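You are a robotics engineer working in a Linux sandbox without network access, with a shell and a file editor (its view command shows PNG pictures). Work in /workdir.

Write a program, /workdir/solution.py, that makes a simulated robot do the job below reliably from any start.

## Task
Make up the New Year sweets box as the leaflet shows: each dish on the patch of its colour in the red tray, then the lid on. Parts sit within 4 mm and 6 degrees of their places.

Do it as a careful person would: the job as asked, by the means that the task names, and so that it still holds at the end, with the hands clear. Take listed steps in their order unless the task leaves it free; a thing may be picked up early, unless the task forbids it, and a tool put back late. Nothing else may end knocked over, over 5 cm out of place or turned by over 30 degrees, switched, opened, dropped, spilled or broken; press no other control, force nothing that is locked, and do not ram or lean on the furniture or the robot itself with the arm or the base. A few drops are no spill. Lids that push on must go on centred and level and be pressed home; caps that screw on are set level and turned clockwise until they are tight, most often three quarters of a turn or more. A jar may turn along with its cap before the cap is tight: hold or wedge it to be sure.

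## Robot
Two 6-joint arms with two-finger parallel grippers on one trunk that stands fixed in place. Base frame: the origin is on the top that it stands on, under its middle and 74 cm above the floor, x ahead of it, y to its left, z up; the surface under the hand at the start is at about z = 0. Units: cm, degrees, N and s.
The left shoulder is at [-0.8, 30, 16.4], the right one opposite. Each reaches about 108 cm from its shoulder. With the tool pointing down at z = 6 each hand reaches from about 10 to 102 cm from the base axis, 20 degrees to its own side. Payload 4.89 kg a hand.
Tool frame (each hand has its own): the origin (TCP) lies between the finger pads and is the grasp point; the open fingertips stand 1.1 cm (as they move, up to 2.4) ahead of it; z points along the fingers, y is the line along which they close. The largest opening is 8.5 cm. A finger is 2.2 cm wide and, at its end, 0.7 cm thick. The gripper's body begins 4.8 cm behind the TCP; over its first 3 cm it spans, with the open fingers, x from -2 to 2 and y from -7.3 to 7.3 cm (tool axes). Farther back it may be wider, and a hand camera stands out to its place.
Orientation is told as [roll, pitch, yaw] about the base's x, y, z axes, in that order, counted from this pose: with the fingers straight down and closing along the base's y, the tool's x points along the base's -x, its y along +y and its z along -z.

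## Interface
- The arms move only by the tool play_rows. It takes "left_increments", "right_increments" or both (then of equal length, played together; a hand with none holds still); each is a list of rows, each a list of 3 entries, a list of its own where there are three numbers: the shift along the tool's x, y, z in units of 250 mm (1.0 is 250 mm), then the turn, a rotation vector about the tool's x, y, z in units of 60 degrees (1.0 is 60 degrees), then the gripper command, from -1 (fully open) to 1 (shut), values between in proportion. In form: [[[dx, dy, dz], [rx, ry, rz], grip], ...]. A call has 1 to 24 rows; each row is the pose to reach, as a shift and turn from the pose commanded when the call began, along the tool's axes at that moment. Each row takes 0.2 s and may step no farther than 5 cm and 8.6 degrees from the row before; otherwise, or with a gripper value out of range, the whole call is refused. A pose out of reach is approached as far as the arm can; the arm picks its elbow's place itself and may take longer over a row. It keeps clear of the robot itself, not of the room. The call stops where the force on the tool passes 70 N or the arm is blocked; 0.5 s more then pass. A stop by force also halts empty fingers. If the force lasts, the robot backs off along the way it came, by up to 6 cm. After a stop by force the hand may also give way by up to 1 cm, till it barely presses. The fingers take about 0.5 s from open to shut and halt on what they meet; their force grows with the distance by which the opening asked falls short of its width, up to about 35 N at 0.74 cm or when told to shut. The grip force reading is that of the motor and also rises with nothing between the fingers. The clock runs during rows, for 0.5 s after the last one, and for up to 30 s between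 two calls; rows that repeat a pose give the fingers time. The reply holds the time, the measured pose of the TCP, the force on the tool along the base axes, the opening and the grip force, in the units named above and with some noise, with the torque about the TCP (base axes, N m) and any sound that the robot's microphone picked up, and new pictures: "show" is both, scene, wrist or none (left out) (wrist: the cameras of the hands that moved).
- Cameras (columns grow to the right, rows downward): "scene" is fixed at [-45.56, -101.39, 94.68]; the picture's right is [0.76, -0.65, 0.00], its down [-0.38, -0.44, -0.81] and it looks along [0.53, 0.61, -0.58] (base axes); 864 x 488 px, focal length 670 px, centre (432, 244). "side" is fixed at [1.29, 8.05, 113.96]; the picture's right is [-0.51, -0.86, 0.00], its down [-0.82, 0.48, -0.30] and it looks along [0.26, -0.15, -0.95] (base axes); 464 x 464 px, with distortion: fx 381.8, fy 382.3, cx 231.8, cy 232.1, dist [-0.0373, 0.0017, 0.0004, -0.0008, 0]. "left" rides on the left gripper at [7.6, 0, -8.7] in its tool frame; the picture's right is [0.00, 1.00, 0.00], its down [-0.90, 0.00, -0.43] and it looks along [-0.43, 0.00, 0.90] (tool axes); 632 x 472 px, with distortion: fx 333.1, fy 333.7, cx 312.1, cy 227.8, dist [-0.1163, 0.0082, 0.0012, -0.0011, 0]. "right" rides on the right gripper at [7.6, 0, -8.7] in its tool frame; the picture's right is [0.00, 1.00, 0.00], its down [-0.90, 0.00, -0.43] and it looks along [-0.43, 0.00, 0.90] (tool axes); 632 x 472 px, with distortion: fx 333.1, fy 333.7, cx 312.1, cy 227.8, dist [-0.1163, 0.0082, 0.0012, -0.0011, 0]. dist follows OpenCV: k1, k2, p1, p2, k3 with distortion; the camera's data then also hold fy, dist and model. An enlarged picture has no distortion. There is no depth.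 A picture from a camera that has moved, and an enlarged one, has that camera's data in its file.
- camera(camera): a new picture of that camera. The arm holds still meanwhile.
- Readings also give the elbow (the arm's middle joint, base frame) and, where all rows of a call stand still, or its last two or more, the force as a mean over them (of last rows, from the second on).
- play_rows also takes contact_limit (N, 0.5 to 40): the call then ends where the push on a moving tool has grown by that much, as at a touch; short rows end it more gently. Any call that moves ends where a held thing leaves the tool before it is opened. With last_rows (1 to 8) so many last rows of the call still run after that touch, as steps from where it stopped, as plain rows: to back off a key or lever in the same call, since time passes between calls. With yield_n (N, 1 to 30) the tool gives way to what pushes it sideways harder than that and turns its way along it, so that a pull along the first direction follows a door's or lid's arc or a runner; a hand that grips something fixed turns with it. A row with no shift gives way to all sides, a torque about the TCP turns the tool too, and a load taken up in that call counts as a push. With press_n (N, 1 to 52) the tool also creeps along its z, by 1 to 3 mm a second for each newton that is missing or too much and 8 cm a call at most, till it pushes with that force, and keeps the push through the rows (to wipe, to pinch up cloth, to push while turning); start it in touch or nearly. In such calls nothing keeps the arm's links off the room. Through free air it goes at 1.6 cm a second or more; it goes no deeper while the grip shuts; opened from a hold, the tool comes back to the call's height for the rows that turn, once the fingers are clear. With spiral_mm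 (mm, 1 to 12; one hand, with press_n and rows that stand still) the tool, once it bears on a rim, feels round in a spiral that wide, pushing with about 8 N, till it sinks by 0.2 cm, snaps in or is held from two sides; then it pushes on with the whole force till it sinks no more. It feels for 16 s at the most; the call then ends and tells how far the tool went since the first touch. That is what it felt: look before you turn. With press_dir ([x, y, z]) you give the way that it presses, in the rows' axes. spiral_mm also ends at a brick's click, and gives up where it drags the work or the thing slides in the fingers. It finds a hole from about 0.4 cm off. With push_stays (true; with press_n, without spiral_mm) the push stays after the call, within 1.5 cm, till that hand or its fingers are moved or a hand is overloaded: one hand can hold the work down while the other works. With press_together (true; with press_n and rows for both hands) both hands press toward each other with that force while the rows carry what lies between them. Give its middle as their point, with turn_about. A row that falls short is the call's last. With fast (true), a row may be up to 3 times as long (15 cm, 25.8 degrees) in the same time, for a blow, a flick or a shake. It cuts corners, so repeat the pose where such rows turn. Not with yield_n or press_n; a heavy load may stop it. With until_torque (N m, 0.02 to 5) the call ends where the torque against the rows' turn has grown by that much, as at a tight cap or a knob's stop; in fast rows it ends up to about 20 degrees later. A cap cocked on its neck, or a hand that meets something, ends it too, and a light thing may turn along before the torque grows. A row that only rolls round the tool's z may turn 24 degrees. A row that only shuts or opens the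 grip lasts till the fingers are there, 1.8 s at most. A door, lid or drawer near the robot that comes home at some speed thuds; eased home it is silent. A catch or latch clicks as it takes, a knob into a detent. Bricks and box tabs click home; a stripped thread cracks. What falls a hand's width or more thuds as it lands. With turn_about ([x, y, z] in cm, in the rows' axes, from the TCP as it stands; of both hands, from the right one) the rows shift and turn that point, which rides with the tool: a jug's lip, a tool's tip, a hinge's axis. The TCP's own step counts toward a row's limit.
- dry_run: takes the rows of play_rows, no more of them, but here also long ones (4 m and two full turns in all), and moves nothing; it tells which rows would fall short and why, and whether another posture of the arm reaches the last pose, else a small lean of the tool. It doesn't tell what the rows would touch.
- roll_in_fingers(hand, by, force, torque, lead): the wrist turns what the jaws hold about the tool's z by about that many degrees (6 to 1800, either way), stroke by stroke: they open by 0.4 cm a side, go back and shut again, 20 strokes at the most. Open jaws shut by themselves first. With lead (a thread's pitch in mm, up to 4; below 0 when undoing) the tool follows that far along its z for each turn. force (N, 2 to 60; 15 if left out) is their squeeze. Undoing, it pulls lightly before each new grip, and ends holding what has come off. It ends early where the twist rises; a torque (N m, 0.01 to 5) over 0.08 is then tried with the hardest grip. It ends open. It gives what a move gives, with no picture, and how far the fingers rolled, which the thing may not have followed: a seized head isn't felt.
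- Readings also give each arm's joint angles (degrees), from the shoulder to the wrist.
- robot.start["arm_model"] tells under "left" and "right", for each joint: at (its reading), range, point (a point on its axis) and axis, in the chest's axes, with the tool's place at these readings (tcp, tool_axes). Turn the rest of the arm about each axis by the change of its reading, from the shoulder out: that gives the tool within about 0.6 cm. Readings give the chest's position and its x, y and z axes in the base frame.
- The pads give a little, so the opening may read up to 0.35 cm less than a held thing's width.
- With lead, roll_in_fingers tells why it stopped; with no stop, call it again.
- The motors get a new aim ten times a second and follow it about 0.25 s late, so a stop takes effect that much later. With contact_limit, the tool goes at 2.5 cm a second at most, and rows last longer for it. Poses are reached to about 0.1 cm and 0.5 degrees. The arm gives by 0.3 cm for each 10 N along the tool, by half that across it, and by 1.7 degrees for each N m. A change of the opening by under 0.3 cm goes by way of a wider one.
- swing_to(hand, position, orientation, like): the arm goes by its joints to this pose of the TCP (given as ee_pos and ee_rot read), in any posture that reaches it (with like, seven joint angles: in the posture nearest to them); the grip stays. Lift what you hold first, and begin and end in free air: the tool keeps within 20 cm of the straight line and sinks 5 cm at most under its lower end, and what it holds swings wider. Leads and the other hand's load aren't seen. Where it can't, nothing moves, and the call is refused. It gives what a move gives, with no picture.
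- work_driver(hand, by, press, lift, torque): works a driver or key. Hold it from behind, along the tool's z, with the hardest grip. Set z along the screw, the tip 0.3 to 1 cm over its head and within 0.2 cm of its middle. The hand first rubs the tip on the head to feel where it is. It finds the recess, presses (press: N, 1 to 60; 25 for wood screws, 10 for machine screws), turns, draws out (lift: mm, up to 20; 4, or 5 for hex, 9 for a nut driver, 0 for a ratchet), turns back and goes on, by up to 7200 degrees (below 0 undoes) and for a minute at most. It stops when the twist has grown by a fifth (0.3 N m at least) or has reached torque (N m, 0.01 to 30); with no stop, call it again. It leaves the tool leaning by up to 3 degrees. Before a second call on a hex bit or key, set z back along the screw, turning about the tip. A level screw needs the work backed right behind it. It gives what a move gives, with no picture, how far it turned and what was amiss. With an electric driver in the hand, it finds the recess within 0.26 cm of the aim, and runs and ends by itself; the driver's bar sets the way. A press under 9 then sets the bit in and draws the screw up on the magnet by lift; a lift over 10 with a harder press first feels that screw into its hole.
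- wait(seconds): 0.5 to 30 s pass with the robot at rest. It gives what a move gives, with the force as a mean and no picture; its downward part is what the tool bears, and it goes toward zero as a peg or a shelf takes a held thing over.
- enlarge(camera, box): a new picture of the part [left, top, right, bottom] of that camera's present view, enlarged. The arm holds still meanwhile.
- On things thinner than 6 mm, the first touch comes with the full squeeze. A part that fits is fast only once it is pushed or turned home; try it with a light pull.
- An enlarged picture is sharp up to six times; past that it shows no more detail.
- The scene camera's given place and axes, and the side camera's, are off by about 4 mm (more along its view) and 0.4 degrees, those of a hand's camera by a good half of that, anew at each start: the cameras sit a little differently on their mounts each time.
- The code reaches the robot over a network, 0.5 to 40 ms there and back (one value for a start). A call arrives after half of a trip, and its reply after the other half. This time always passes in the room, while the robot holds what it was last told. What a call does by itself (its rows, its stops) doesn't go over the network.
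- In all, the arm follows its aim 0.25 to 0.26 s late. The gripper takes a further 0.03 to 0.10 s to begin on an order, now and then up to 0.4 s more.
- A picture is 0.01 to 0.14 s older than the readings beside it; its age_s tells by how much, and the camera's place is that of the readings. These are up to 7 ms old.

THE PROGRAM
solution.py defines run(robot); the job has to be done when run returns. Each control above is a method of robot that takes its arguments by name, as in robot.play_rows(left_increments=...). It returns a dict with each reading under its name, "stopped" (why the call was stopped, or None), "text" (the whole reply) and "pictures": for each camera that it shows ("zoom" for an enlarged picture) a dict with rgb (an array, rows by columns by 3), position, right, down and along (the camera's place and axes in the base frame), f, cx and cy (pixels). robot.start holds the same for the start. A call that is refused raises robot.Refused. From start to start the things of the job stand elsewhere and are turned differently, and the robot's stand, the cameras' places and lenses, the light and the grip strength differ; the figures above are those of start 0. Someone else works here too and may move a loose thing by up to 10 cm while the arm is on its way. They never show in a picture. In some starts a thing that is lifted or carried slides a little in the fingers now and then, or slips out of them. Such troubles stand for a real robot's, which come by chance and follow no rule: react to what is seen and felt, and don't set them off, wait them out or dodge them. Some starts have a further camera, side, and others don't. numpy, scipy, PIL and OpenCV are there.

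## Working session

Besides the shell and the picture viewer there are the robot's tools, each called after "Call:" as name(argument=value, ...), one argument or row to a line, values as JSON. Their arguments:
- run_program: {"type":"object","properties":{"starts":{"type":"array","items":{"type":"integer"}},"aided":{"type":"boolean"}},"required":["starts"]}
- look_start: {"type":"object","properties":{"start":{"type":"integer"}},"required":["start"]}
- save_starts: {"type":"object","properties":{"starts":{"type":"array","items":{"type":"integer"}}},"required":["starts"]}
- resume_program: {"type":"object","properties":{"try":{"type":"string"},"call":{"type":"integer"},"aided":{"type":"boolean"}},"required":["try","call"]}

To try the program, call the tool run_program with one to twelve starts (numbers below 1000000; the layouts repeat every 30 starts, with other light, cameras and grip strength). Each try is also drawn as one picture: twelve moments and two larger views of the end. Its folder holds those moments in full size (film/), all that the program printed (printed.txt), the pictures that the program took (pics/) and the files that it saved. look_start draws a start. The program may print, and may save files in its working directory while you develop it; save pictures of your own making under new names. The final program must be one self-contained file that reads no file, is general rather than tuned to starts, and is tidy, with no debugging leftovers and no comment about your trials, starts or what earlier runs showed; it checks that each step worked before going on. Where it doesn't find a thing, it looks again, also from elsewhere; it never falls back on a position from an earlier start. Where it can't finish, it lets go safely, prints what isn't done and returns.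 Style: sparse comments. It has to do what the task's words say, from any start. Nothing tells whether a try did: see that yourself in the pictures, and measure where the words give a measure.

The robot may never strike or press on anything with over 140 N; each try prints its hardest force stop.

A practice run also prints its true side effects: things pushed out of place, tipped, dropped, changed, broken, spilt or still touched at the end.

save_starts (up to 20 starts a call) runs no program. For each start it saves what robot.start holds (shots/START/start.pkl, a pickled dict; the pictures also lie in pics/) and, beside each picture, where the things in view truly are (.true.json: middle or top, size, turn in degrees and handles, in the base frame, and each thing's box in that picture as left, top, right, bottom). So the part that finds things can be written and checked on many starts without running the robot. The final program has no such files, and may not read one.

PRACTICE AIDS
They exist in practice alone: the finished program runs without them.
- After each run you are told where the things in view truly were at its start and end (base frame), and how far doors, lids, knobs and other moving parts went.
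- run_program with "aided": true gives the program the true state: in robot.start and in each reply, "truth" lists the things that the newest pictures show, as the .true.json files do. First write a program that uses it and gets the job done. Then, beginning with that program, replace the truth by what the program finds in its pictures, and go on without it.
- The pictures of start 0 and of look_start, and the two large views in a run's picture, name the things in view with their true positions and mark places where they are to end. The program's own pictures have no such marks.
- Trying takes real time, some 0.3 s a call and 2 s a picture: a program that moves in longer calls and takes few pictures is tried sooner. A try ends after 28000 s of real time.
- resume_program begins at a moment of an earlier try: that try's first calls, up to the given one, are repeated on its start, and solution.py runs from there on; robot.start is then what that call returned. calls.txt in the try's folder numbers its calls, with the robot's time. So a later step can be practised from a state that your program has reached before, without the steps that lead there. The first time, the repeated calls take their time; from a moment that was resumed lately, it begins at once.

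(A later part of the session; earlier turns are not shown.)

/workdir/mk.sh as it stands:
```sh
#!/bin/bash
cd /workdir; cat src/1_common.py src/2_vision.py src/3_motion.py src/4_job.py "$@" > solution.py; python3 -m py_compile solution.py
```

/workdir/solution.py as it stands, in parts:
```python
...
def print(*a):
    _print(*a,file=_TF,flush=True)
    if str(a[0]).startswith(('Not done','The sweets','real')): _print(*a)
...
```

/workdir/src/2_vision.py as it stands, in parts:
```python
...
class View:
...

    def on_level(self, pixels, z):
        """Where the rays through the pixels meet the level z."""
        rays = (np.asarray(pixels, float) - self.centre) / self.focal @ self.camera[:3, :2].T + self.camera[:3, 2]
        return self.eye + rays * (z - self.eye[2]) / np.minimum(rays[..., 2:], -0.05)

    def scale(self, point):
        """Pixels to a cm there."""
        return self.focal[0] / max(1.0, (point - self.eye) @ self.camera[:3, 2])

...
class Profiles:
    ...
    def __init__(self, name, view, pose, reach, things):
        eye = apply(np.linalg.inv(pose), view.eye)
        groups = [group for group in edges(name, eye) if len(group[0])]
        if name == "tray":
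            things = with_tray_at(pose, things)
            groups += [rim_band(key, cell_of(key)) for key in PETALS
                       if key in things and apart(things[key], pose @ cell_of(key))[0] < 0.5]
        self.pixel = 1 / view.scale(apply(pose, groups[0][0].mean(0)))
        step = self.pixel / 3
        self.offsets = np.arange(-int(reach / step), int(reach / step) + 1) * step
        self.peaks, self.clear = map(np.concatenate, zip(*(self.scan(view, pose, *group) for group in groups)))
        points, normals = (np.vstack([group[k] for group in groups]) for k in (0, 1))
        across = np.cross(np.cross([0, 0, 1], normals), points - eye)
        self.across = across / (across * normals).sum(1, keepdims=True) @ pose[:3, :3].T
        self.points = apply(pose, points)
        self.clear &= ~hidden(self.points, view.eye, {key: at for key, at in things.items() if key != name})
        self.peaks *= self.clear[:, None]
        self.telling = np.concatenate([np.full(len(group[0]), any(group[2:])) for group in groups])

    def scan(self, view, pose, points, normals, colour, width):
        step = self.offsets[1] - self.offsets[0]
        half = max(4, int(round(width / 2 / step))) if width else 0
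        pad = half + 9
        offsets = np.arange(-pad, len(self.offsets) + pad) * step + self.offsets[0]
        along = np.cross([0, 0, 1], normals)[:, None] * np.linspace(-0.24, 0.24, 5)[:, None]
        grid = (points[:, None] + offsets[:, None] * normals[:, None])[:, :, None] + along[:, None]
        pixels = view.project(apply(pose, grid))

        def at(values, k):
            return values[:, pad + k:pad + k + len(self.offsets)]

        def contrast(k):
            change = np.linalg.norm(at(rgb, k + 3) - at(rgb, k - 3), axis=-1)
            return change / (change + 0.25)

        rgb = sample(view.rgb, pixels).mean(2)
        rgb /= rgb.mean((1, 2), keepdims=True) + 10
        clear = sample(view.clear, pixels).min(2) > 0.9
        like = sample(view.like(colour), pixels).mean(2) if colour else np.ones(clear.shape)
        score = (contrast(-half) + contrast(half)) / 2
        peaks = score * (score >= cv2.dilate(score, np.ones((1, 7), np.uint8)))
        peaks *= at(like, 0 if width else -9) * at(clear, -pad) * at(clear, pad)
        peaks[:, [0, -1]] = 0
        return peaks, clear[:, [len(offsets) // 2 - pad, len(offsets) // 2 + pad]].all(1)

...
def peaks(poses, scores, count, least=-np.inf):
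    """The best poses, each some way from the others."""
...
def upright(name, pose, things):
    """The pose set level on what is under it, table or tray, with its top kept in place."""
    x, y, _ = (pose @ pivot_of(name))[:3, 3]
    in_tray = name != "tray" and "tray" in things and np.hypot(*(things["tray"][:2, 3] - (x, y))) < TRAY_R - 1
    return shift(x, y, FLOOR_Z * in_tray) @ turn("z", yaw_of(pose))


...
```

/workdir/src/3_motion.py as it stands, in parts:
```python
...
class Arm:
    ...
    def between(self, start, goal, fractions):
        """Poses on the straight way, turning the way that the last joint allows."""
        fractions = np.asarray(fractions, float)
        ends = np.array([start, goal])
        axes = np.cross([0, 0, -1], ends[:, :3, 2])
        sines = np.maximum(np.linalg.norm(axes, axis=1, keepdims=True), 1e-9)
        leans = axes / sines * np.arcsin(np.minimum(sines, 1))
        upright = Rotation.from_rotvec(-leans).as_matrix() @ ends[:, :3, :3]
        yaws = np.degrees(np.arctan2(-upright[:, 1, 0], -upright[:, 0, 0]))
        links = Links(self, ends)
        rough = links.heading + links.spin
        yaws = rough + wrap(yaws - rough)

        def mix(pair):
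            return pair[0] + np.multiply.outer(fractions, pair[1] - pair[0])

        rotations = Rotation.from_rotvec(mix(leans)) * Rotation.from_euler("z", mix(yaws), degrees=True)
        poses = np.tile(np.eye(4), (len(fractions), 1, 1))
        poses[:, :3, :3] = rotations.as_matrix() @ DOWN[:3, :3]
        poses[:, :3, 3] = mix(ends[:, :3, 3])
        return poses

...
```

```bash
cd /workdir && export OMP_NUM_THREADS=1 OPENBLAS_NUM_THREADS=1 && (python3 fake.py $(seq 0 14) > f1.txt 2>&1 & python3 fake.py $(seq 15 29) > f2.txt 2>&1; wait) ; cat f1.txt f2.txt | cut -c1-200
```

```text
0 The sweets box is made up.
     pu:rg ye:r pi:rg -S -S bl:rg gr:lg ce:lvrvr li:r | calls 166 t 315 over dishes 62 tray 88 cpu 9
1 The sweets box is made up.
     pu:lg -S -S ye:l pi:rg bl:lg gr:lg ce:lvrvrvr li:r | calls 166 t 326 over dishes 57 tray 73 cpu 10
2 The sweets box is made up.
     pu:lg -S ye:rg pi:rg -S bl:rg gr:lg -S ce:rvrvrvr li:r | calls 175 t 353 over dishes 67 tray 62 cpu 12
3 The sweets box is made up.
     pu:lg ye:rg pi:rg -S bl:rg gr:lg ce:lvrvrvr li:r | calls 161 t 316 over dishes 60 tray 78 cpu 8
4 The sweets box is made up.
     -S pu:rg ye:lg -S pi:rg bl:rg gr:lg ce:lvrvlvl li:r | calls 174 t 350 over dishes 61 tray 61 cpu 10
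5 The sweets box is made up.
     pu:lg -S ye:rg pi:rg -S bl:lg gr:lg ce:lvrvrvr li:r | calls 170 t 343 over dishes 62 tray 87 cpu 10
6 The sweets box is made up.
     -S pu:lg -S ye:l -S pi:l bl:lg gr:lg ce:lvlvl li:r | calls 175 t 332 over dishes 68 tray 74 cpu 14
7 The sweets box is made up.
     -S -S pu:lg ye:rg pi:rg bl:lg gr:lg ce:lvrvrvr li:r | calls 168 t 337 over dishes 58 tray 95 cpu 9
8 The sweets box is made up.
     pu:l ye:rg -S pi:rg -S bl:lg gr:lg ce:rvrvr li:r | calls 168 t 317 over dishes 76 tray 71 cpu 11
9 The sweets box is made up.
     pu:lg -S ye:l pi:rg bl:lg gr:lg ce:lvrvrvr li:r | calls 162 t 321 over dishes 67 tray 76 cpu 8
10 The sweets box is made up.
     -S pu:rg ye:lg pi:r -S bl:rg gr:rg ce:lvrvr li:r | calls 174 t 341 over dishes 58 tray 66 cpu 9
11 The sweets box is made up.
     -S pu:lg ye:lg pi:rg -S bl:l gr:lg ce:lvlvl li:r | calls 171 t 342 over dishes 64 tray 85 cpu 9
12 The sweets box is made up.
     pu:lg ye:lg pi:rg -S bl:rg gr:lg ce:rvlvl li:r | calls 162 t 330 over dishes 87 tray 73 cpu 8
13 The sweets box is made up.
     -S pu:l -S ye:rg pi:rg -S bl:lg gr:lg ce:lvrvrvr li:r | calls 175 t 340 over dishes 60 tray 82 cpu 11
14 The sweets box is made up.
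     -S pu:lg ye:r pi:rg bl:lg gr:lg ce:lvrvlvl li:r | calls 169 t 340 over dishes 71 tray 62 cpu 7
15 The sweets box is made up.
     -S pu:lg -S ye:l -S pi:rg -S bl:rg gr:lg ce:lvlvl li:r | calls 183 t 362 over dishes 67 tray 69 cpu 13
16 The sweets box is made up.
     pu:rg -S -S ye:lg pi:rg bl:lg gr:lg ce:lvrvrvr li:r | calls 168 t 327 over dishes 70 tray 88 cpu 9
17 The sweets box is made up.
     pu:lg -S ye:lg pi:rg -S bl:rg gr:lg ce:rvlvl li:r | calls 169 t 335 over dishes 93 tray 60 cpu 9
18 The sweets box is made up.
     -S pu:lg ye:rg pi:rg -S bl:rg gr:lg ce:lvrvrvr li:r | calls 170 t 331 over dishes 55 tray 65 cpu 10
19 The sweets box is made up.
     -S pu:lg ye:rg pi:rg -S bl:rg gr:lg ce:rvl li:r | calls 173 t 346 over dishes 66 tray 82 cpu 9
20 The sweets box is made up.
     pu:rg ye:lg pi:rg -S bl:rg gr:lg ce:lvrvrvr li:r | calls 164 t 326 over dishes 69 tray 78 cpu 7
21 The sweets box is made up.
     pu:l ye:rg pi:rg -S bl:lg gr:lg ce:lvrvrvr li:r | calls 161 t 306 over dishes 60 tray 78 cpu 8
22 The sweets box is made up.
     pu:lg ye:r pi:lg bl:lg gr:lg ce:lvrvrvr li:r | calls 157 t 313 over dishes 59 tray 75 cpu 6
23 The sweets box is made up.
     pu:lg ye:lg pi:rg -S bl:rg gr:lg ce:lvrvrvr li:r | calls 161 t 310 over dishes 64 tray 63 cpu 8
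24 The sweets box is made up.
     pu:lg ye:r pi:rg -S -S bl:rg gr:lg ce:lvrvrvr li:r | calls 168 t 314 over dishes 66 tray 71 cpu 10
25 The sweets box is made up.
     pu:r -S ye:l pi:rg -S -S bl:rg gr:lg ce:lvrvrvr li:r | calls 175 t 343 over dishes 69 tray 84 cpu 12
26 The sweets box is made up.
     pu:rg -S -S ye:l pi:rg -S bl:rg gr:lg ce:lvrvrvr li:r | calls 175 t 349 over dishes 69 tray 95 cpu 11
27 The sweets box is made up.
     -S pu:lg -S ye:lg pi:rg -S bl:lg gr:lg -S ce:lvrvrvr li:r | calls 184 t 368 over dishes 63 tray 64 cpu 14
28 The sweets box is made up.
     pu:rg -S ye:l pi:r -S bl:lg gr:lg ce:lvrvrvr li:r | calls 172 t 336 over dishes 63 tray 91 cpu 10
29 The sweets box is made up.
     -S pu:lg ye:rg pi:r -S bl:lg gr:lg ce:lvrvr li:r | calls 167 t 323 over dishes 64 tray 65 cpu 10
```

```bash
cd /workdir && ./mk.sh && python3 - <<'E'
import re,ast,collections
s=open('solution.py').read(); t=ast.parse(s)
names=set()
for n in ast.walk(t):
    if isinstance(n,(ast.FunctionDef,ast.ClassDef)): names.add(n.name)
for n in t.body:
    if isinstance(n,ast.Assign):
        for x in ast.walk(n.targets[0]):
            if isinstance(x,ast.Name): names.add(x.id)
for n in sorted(names):
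    if len(re.findall(r'\b'+n+r'\b',s))<2: print('unused',n)
for a in set(re.findall(r'self\.(\w+)\s*(?:,|=[^=])',s)):
    if len(re.findall(r'\.'+a+r'\b',s))<2: print('attr once',a)
for f in ast.walk(t):
    if isinstance(f,ast.FunctionDef):
        st=collections.Counter(x.id for x in ast.walk(f) if isinstance(x,ast.Name) and isinstance(x.ctx,ast.Store))
        ld={x.id for x in ast.walk(f) if isinstance(x,ast.Name) and isinstance(x.ctx,ast.Load)}
        for v in list(st)+[a.arg for a in f.args.args]:
            if v not in ld and v not in('_','self'): print('unused local',f.name,v)
            if v in names and v in st: print('shadow',f.name,v)
print([ (i+1,len(l)) for i,l in enumerate(s.split('\n')) if len(l)>120], len(s.split('\n')))
print([l for l in s.split('\n') if '#' in l])
for c in ("green","blue","purple","pink","yellow","gold","brass","red","dull gold","dull red","wood","white"): print(c,s.count('"'+c+'"'),end='; ')
E
```

```text
unused on_level
unused run
shadow to_thing side
shadow hidden pose
shadow solve left
shadow solve scan
shadow refine pose
shadow refine scan
shadow refine pose
shadow fit_mounts scan
shadow find pose
shadow find free
shadow find_askew pose
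shadow find_fallen at
shadow fit_held pose
shadow find_leaflet pose
shadow exposure pose
shadow grips_of height
shadow holds_of side
shadow attitudes costs
shadow __init__ plain
shadow __init__ eye
shadow __init__ at
shadow scan like
shadow scan peaks
shadow fit_upright pose
shadow fit pose
shadow room at
shadow rows grip
shadow rows rows
shadow between upright
shadow glide effort
shadow clearance room
shadow clearance pose
shadow routes costs
shadow routes place
shadow routes height
shadow travel load
shadow without pose
shadow seat seat
shadow seated pose
shadow plain at
shadow follow_tray pose
shadow note pose
shadow calibrate pose
shadow viewpoints room
shadow viewpoints pose
shadow study pose
shadow review pose
shadow grip_room room
shadow grip_room seat
shadow grip_room at
shadow grip_plans pose
shadow grip_plans grip
shadow grip_plans room
shadow hold_plans pose
shadow hold_plans room
shadow slide_goals pose
shadow slide_goals room
shadow slide_goals at
shadow slide_plans costs
shadow slide_plans room
shadow pick grip
shadow measure_hold pose
shadow put_down height
shadow put_down free
shadow put_down load
shadow recover pose
shadow recover at
shadow free room
shadow free at
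[] 1645
['# ---------------------------------------------------------------- pictures', '# Each colour is a stretch in the plane (log R/G, log G/B), with a tolerance.', '# ---------------------------------------------------------------- what things look like', '# ---------------------------------------------------------------- fitting', '# ---------------------------------------------------------------- finding things', '# ---------------------------------------------------------------- clearance', '# ---------------------------------------------------------------- arms', '                # Low down, the way is straight up or down; only an empty hand may have to leave aslant.', '# ---------------------------------------------------------------- the job', '# Places to look from, for the left hand: x, y, z, pitch, yaw.', '# Looks at the tray: distance, yaw.', '    # ------------------------------------------------------------ getting about', '    # ------------------------------------------------------------ looking', '    # ------------------------------------------------------------ planning', '    # ------------------------------------------------------------ handling']
green 4; blue 3; purple 3; pink 3; yellow 3; gold 6; brass 2; red 6; dull gold 2; dull red 2; wood 4; white 2; 
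```

```bash
cd /workdir && python3 - <<'E'
p='src/2_vision.py'; s=open(p).read()
a=s.index("    def on_level("); b=s.index("    def scale(")
s=s[:a]+s[b:]
old='''        peaks = score * (score >= cv2.dilate(score, np.ones((1, 7), np.uint8)))
        peaks *= at(like, 0 if width else -9) * at(clear, -pad) * at(clear, pad)
        peaks[:, [0, -1]] = 0
        return peaks, clear'''
new='''        crests = score * (score >= cv2.dilate(score, np.ones((1, 7), np.uint8)))
        crests *= at(like, 0 if width else -9) * at(clear, -pad) * at(clear, pad)
        crests[:, [0, -1]] = 0
        return crests, clear'''
assert old in s; s=s.replace(old,new).replace("self.peaks","self.crests"); open(p,'w').write(s)
p='src/3_motion.py'; s=open(p).read()
old='''        upright = Rotation.from_rotvec(-leans).as_matrix() @ ends[:, :3, :3]
        yaws = np.degrees(np.arctan2(-upright[:, 1, 0], -upright[:, 0, 0]))'''
new='''        plumb = Rotation.from_rotvec(-leans).as_matrix() @ ends[:, :3, :3]
        yaws = np.degrees(np.arctan2(-plumb[:, 1, 0], -plumb[:, 0, 0]))'''
assert old in s; s=s.replace(old,new); open(p,'w').write(s)
E
./mk.sh && python3 -c "import solution" && awk 'length>120' solution.py; grep -n "open(\|truth\|pickle\|dev\b" solution.py; wc solution.py; rm -rf src_old7; cp -r src src_old7; md5sum solution.py
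```

```text
 1639  9806 78210 solution.py
79addf34902575673906d0ec17cf1662  solution.py
```

Call:
run_program(
  starts=[121,122,123,124,125,127,129,131],
)

```text
start 121: the program ran to its end; ended at 614 s after 378 calls; force stops 0; side effects: none; picture: runs/033_start121/film.png
truly, at the start (base frame, cm): pink petal dish middle [23.8, -21.0, 1.9], turned 178.0 degrees; yellow petal dish middle [11.2, 26.7, 1.9], turned -122.0 degrees; green petal dish middle [43.2, 22.3, 1.9], turned 125.0 degrees; blue petal dish middle [25.1, -40.4, 1.9], turned 104.0 degrees; purple petal dish middle [28.8, 24.7, 1.9], turned -130.0 degrees; round centre dish middle [42.3, 35.8, 1.9], turned 126.0 degrees; gift tray lid middle [51.6, -31.8, 3.6], turned 92.0 degrees; leaflet middle [61.2, 3.2, 13.3], turned -88.0 degrees
truly, at the end (base frame, cm): pink petal dish middle [37.8, 1.9, 2.5], turned 0.0 degrees; yellow petal dish middle [33.8, 7.5, 2.5], turned 72.0 degrees; green petal dish middle [27.2, 5.4, 2.5], turned 145.0 degrees; blue petal dish middle [27.3, -1.5, 2.5], turned -144.0 degrees; purple petal dish middle [33.8, -3.5, 2.5], turned -72.0 degrees; round centre dish middle [31.9, 2.0, 2.5], turned 119.0 degrees; gift tray lid middle [32.0, 1.9, 4.2], turned 97.0 degrees
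the purple part lies otherwise than it had been seen
the yellow part has slipped from the fingers
the blue part has slipped from the fingers
The sweets box is made up.

start 122: the program ran to its end; ended at 514 s after 316 calls; force stops 0; side effects: none; picture: runs/033_start122/film.png
truly, at the start (base frame, cm): pink petal dish middle [10.2, -13.2, 1.9], turned 135.0 degrees; yellow petal dish middle [20.0, 34.6, 1.9], turned -70.0 degrees; green petal dish middle [37.4, 30.1, 1.9], turned 74.0 degrees; blue petal dish middle [23.7, -27.9, 1.9], turned -95.0 degrees; purple petal dish middle [31.8, 20.8, 1.9], turned 98.0 degrees; round centre dish middle [7.6, 13.5, 1.9], turned 74.0 degrees; gift tray lid middle [40.9, -30.7, 3.6], turned -90.0 degrees; leaflet middle [62.4, -3.0, 13.3], turned -90.0 degrees; round gift tray middle [32.0, -3.0, 1.1], turned -90.0 degrees
truly, at the end (base frame, cm): pink petal dish middle [37.9, -3.0, 2.5], turned 0.0 degrees; yellow petal dish middle [33.9, 2.6, 2.5], turned 71.0 degrees; green petal dish middle [27.2, 0.4, 2.5], turned 144.0 degrees; blue petal dish middle [27.3, -6.5, 2.5], turned -144.0 degrees; purple petal dish middle [33.7, -8.6, 2.5], turned -72.0 degrees; round centre dish middle [31.9, -3.0, 2.5], turned 72.0 degrees; gift tray lid middle [32.1, -3.1, 4.2], turned -93.0 degrees
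the purple part lies otherwise than it had been seen
The sweets box is made up.

start 123: the program ran to its end; ended at 484 s after 308 calls; force stops 0; side effects: none; picture: runs/033_start123/film.png
truly, at the start (base frame, cm): pink petal dish middle [26.8, -16.4, 1.9], turned -170.0 degrees; yellow petal dish middle [22.7, 32.5, 1.9], turned -99.0 degrees; green petal dish middle [41.7, 22.6, 1.9], turned 83.0 degrees; blue petal dish middle [19.4, -27.6, 1.9], turned -101.0 degrees; purple petal dish middle [24.3, 22.8, 1.9], turned -101.0 degrees; round centre dish middle [56.1, 30.9, 1.9], turned -161.0 degrees; gift tray lid middle [42.5, -24.0, 3.6], turned -90.0 degrees; leaflet middle [62.4, 2.0, 13.3], turned -90.0 degrees; round gift tray middle [32.0, 2.0, 1.1], turned -90.0 degrees
truly, at the end (base frame, cm): pink petal dish middle [37.9, 2.0, 2.5], turned 0.0 degrees; yellow petal dish middle [33.9, 7.5, 2.5], turned 72.0 degrees; green petal dish middle [27.3, 5.4, 2.5], turned 144.0 degrees; blue petal dish middle [27.3, -1.4, 2.5], turned -145.0 degrees; purple petal dish middle [33.8, -3.5, 2.5], turned -72.0 degrees; round centre dish middle [32.0, 2.0, 2.5], turned -163.0 degrees; gift tray lid middle [32.2, 1.9, 4.2], turned -90.0 degrees
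the purple part lies otherwise than it had been seen
the purple part lies otherwise than it had been seen
The sweets box is made up.

start 124: the program ran to its end; ended at 510 s after 320 calls; force stops 0; side effects: none; picture: runs/033_start124/film.png
truly, at the start (base frame, cm): pink petal dish middle [10.0, -21.8, 1.9], turned -11.0 degrees; yellow petal dish middle [35.1, 47.0, 1.9], turned 85.0 degrees; green petal dish middle [36.7, 26.6, 1.9], turned -125.0 degrees; blue petal dish middle [29.5, -23.9, 1.9], turned -111.0 degrees; purple petal dish middle [17.5, 26.7, 1.9], turned -49.0 degrees; round centre dish middle [46.6, 38.0, 1.9], turned 4.0 degrees; gift tray lid middle [49.8, -26.1, 3.6], turned 5.0 degrees; leaflet middle [59.6, 8.6, 13.3], turned -85.0 degrees
truly, at the end (base frame, cm): pink petal dish middle [37.8, 6.9, 2.5], turned -1.0 degrees; yellow petal dish middle [33.9, 12.6, 2.5], turned 71.0 degrees; green petal dish middle [27.3, 10.5, 2.5], turned 143.0 degrees; blue petal dish middle [27.3, 3.6, 2.5], turned -145.0 degrees; purple petal dish middle [33.7, 1.4, 2.5], turned -72.0 degrees; round centre dish middle [32.0, 7.0, 2.5], turned 7.0 degrees; gift tray lid middle [32.1, 6.9, 4.2], turned 5.0 degrees
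the purple part has slipped from the fingers
The sweets box is made up.

start 125: the program ran to its end; ended at 519 s after 331 calls; force stops 0; side effects: none; picture: runs/033_start125/film.png
truly, at the start (base frame, cm): pink petal dish middle [16.3, -16.5, 1.9], turned -130.0 degrees; yellow petal dish middle [21.1, 37.3, 1.9], turned 130.0 degrees; green petal dish middle [42.6, 20.6, 1.9], turned -30.0 degrees; blue petal dish middle [18.6, -28.8, 1.9], turned 55.0 degrees; purple petal dish middle [13.5, 10.6, 1.9], turned 34.0 degrees; round centre dish middle [39.7, 39.2, 1.9], turned -71.0 degrees; gift tray lid middle [40.7, -25.2, 3.6], turned -98.0 degrees; leaflet middle [62.4, 2.0, 13.3], turned -90.0 degrees
truly, at the end (base frame, cm): pink petal dish middle [37.9, 2.0, 2.5], turned 0.0 degrees; yellow petal dish middle [33.8, 7.6, 2.5], turned 72.0 degrees; green petal dish middle [27.2, 5.5, 2.5], turned 144.0 degrees; blue petal dish middle [27.3, -1.5, 2.5], turned -144.0 degrees; purple petal dish middle [33.9, -3.6, 2.5], turned -72.0 degrees; round centre dish middle [32.0, 2.0, 2.5], turned -70.0 degrees; gift tray lid middle [32.0, 2.0, 4.2], turned -99.0 degrees
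the purple part has slipped from the fingers
The sweets box is made up.

start 127: the program ran to its end; ended at 595 s after 373 calls; force stops 0; side effects: none; picture: runs/033_start127/film.png
truly, at the start (base frame, cm): pink petal dish middle [22.0, -18.8, 1.9], turned -78.0 degrees; yellow petal dish middle [23.1, 27.4, 1.9], turned -23.0 degrees; green petal dish middle [40.3, 27.0, 1.9], turned 20.0 degrees; blue petal dish middle [23.6, -33.3, 1.9], turned 103.0 degrees; purple petal dish middle [21.2, 47.2, 1.9], turned 71.0 degrees; round centre dish middle [50.9, 34.0, 1.9], turned 65.0 degrees; gift tray lid middle [50.5, -33.6, 3.6], turned -61.0 degrees; leaflet middle [60.1, 6.2, 13.3], turned -91.0 degrees; round gift tray middle [32.0, 2.0, 1.1], turned -90.0 degrees
truly, at the end (base frame, cm): pink petal dish middle [37.9, 2.1, 2.5], turned 0.0 degrees; yellow petal dish middle [33.8, 7.4, 2.5], turned 72.0 degrees; green petal dish middle [27.2, 5.5, 2.5], turned 144.0 degrees; blue petal dish middle [27.3, -1.5, 2.5], turned -144.0 degrees; purple petal dish middle [33.8, -3.5, 2.5], turned -72.0 degrees; round centre dish middle [32.0, 2.0, 2.5], turned 66.0 degrees; gift tray lid middle [31.9, 1.9, 4.2], turned -61.0 degrees
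the yellow part has slipped from the fingers
the yellow part has slipped from the fingers
The sweets box is made up.

start 129: the program ran to its end; ended at 515 s after 320 calls; force stops 0; side effects: none; picture: runs/033_start129/film.png
truly, at the start (base frame, cm): pink petal dish middle [29.2, -21.9, 1.9], turned 78.0 degrees; yellow petal dish middle [4.8, 17.8, 1.9], turned -76.0 degrees; green petal dish middle [56.4, 34.0, 1.9], turned 124.0 degrees; blue petal dish middle [21.8, -35.2, 1.9], turned 129.0 degrees; purple petal dish middle [29.0, 20.7, 1.9], turned 150.0 degrees; round centre dish middle [42.1, 41.8, 1.9], turned -32.0 degrees; gift tray lid middle [51.9, -32.3, 3.6], turned -90.0 degrees; leaflet middle [60.7, 2.4, 13.3], turned -89.0 degrees; round gift tray middle [32.0, 2.0, 1.1], turned -90.0 degrees
truly, at the end (base frame, cm): pink petal dish middle [37.9, 2.1, 2.5], turned 0.0 degrees; yellow petal dish middle [33.8, 7.6, 2.5], turned 72.0 degrees; green petal dish middle [27.3, 5.4, 2.5], turned 145.0 degrees; blue petal dish middle [27.3, -1.5, 2.5], turned -143.0 degrees; purple petal dish middle [33.8, -3.6, 2.5], turned -72.0 degrees; round centre dish middle [32.0, 2.0, 2.5], turned -29.0 degrees; gift tray lid middle [32.1, 2.0, 4.2], turned -90.0 degrees
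the yellow part was not where it had been seen
the top of the yellow part was not felt
the yellow part lies otherwise than it had been seen
The sweets box is made up.

start 131: the program ran to its end; ended at 463 s after 289 calls; force stops 0; side effects: none; picture: runs/033_start131/film.png
truly, at the start (base frame, cm): pink petal dish middle [24.4, -8.1, 1.9], turned 30.0 degrees; yellow petal dish middle [35.4, 47.9, 1.9], turned -2.0 degrees; green petal dish middle [43.1, 31.1, 1.9], turned 18.0 degrees; blue petal dish middle [15.0, -28.7, 1.9], turned -56.0 degrees; purple petal dish middle [6.2, 24.8, 1.9], turned -173.0 degrees; round centre dish middle [55.5, 50.1, 1.9], turned 147.0 degrees; gift tray lid middle [46.2, -19.6, 3.6], turned 1.0 degrees; leaflet middle [60.4, 14.8, 13.3], turned -93.0 degrees
truly, at the end (base frame, cm): pink petal dish middle [37.9, 12.1, 2.5], turned 1.0 degrees; yellow petal dish middle [33.8, 17.6, 2.5], turned 72.0 degrees; green petal dish middle [27.3, 15.5, 2.5], turned 145.0 degrees; blue petal dish middle [27.3, 8.4, 2.5], turned -143.0 degrees; purple petal dish middle [33.8, 6.4, 2.5], turned -72.0 degrees; round centre dish middle [32.0, 12.0, 2.5], turned 148.0 degrees; gift tray lid middle [32.1, 11.9, 4.2], turned 1.0 degrees
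The sweets box is made up.
```

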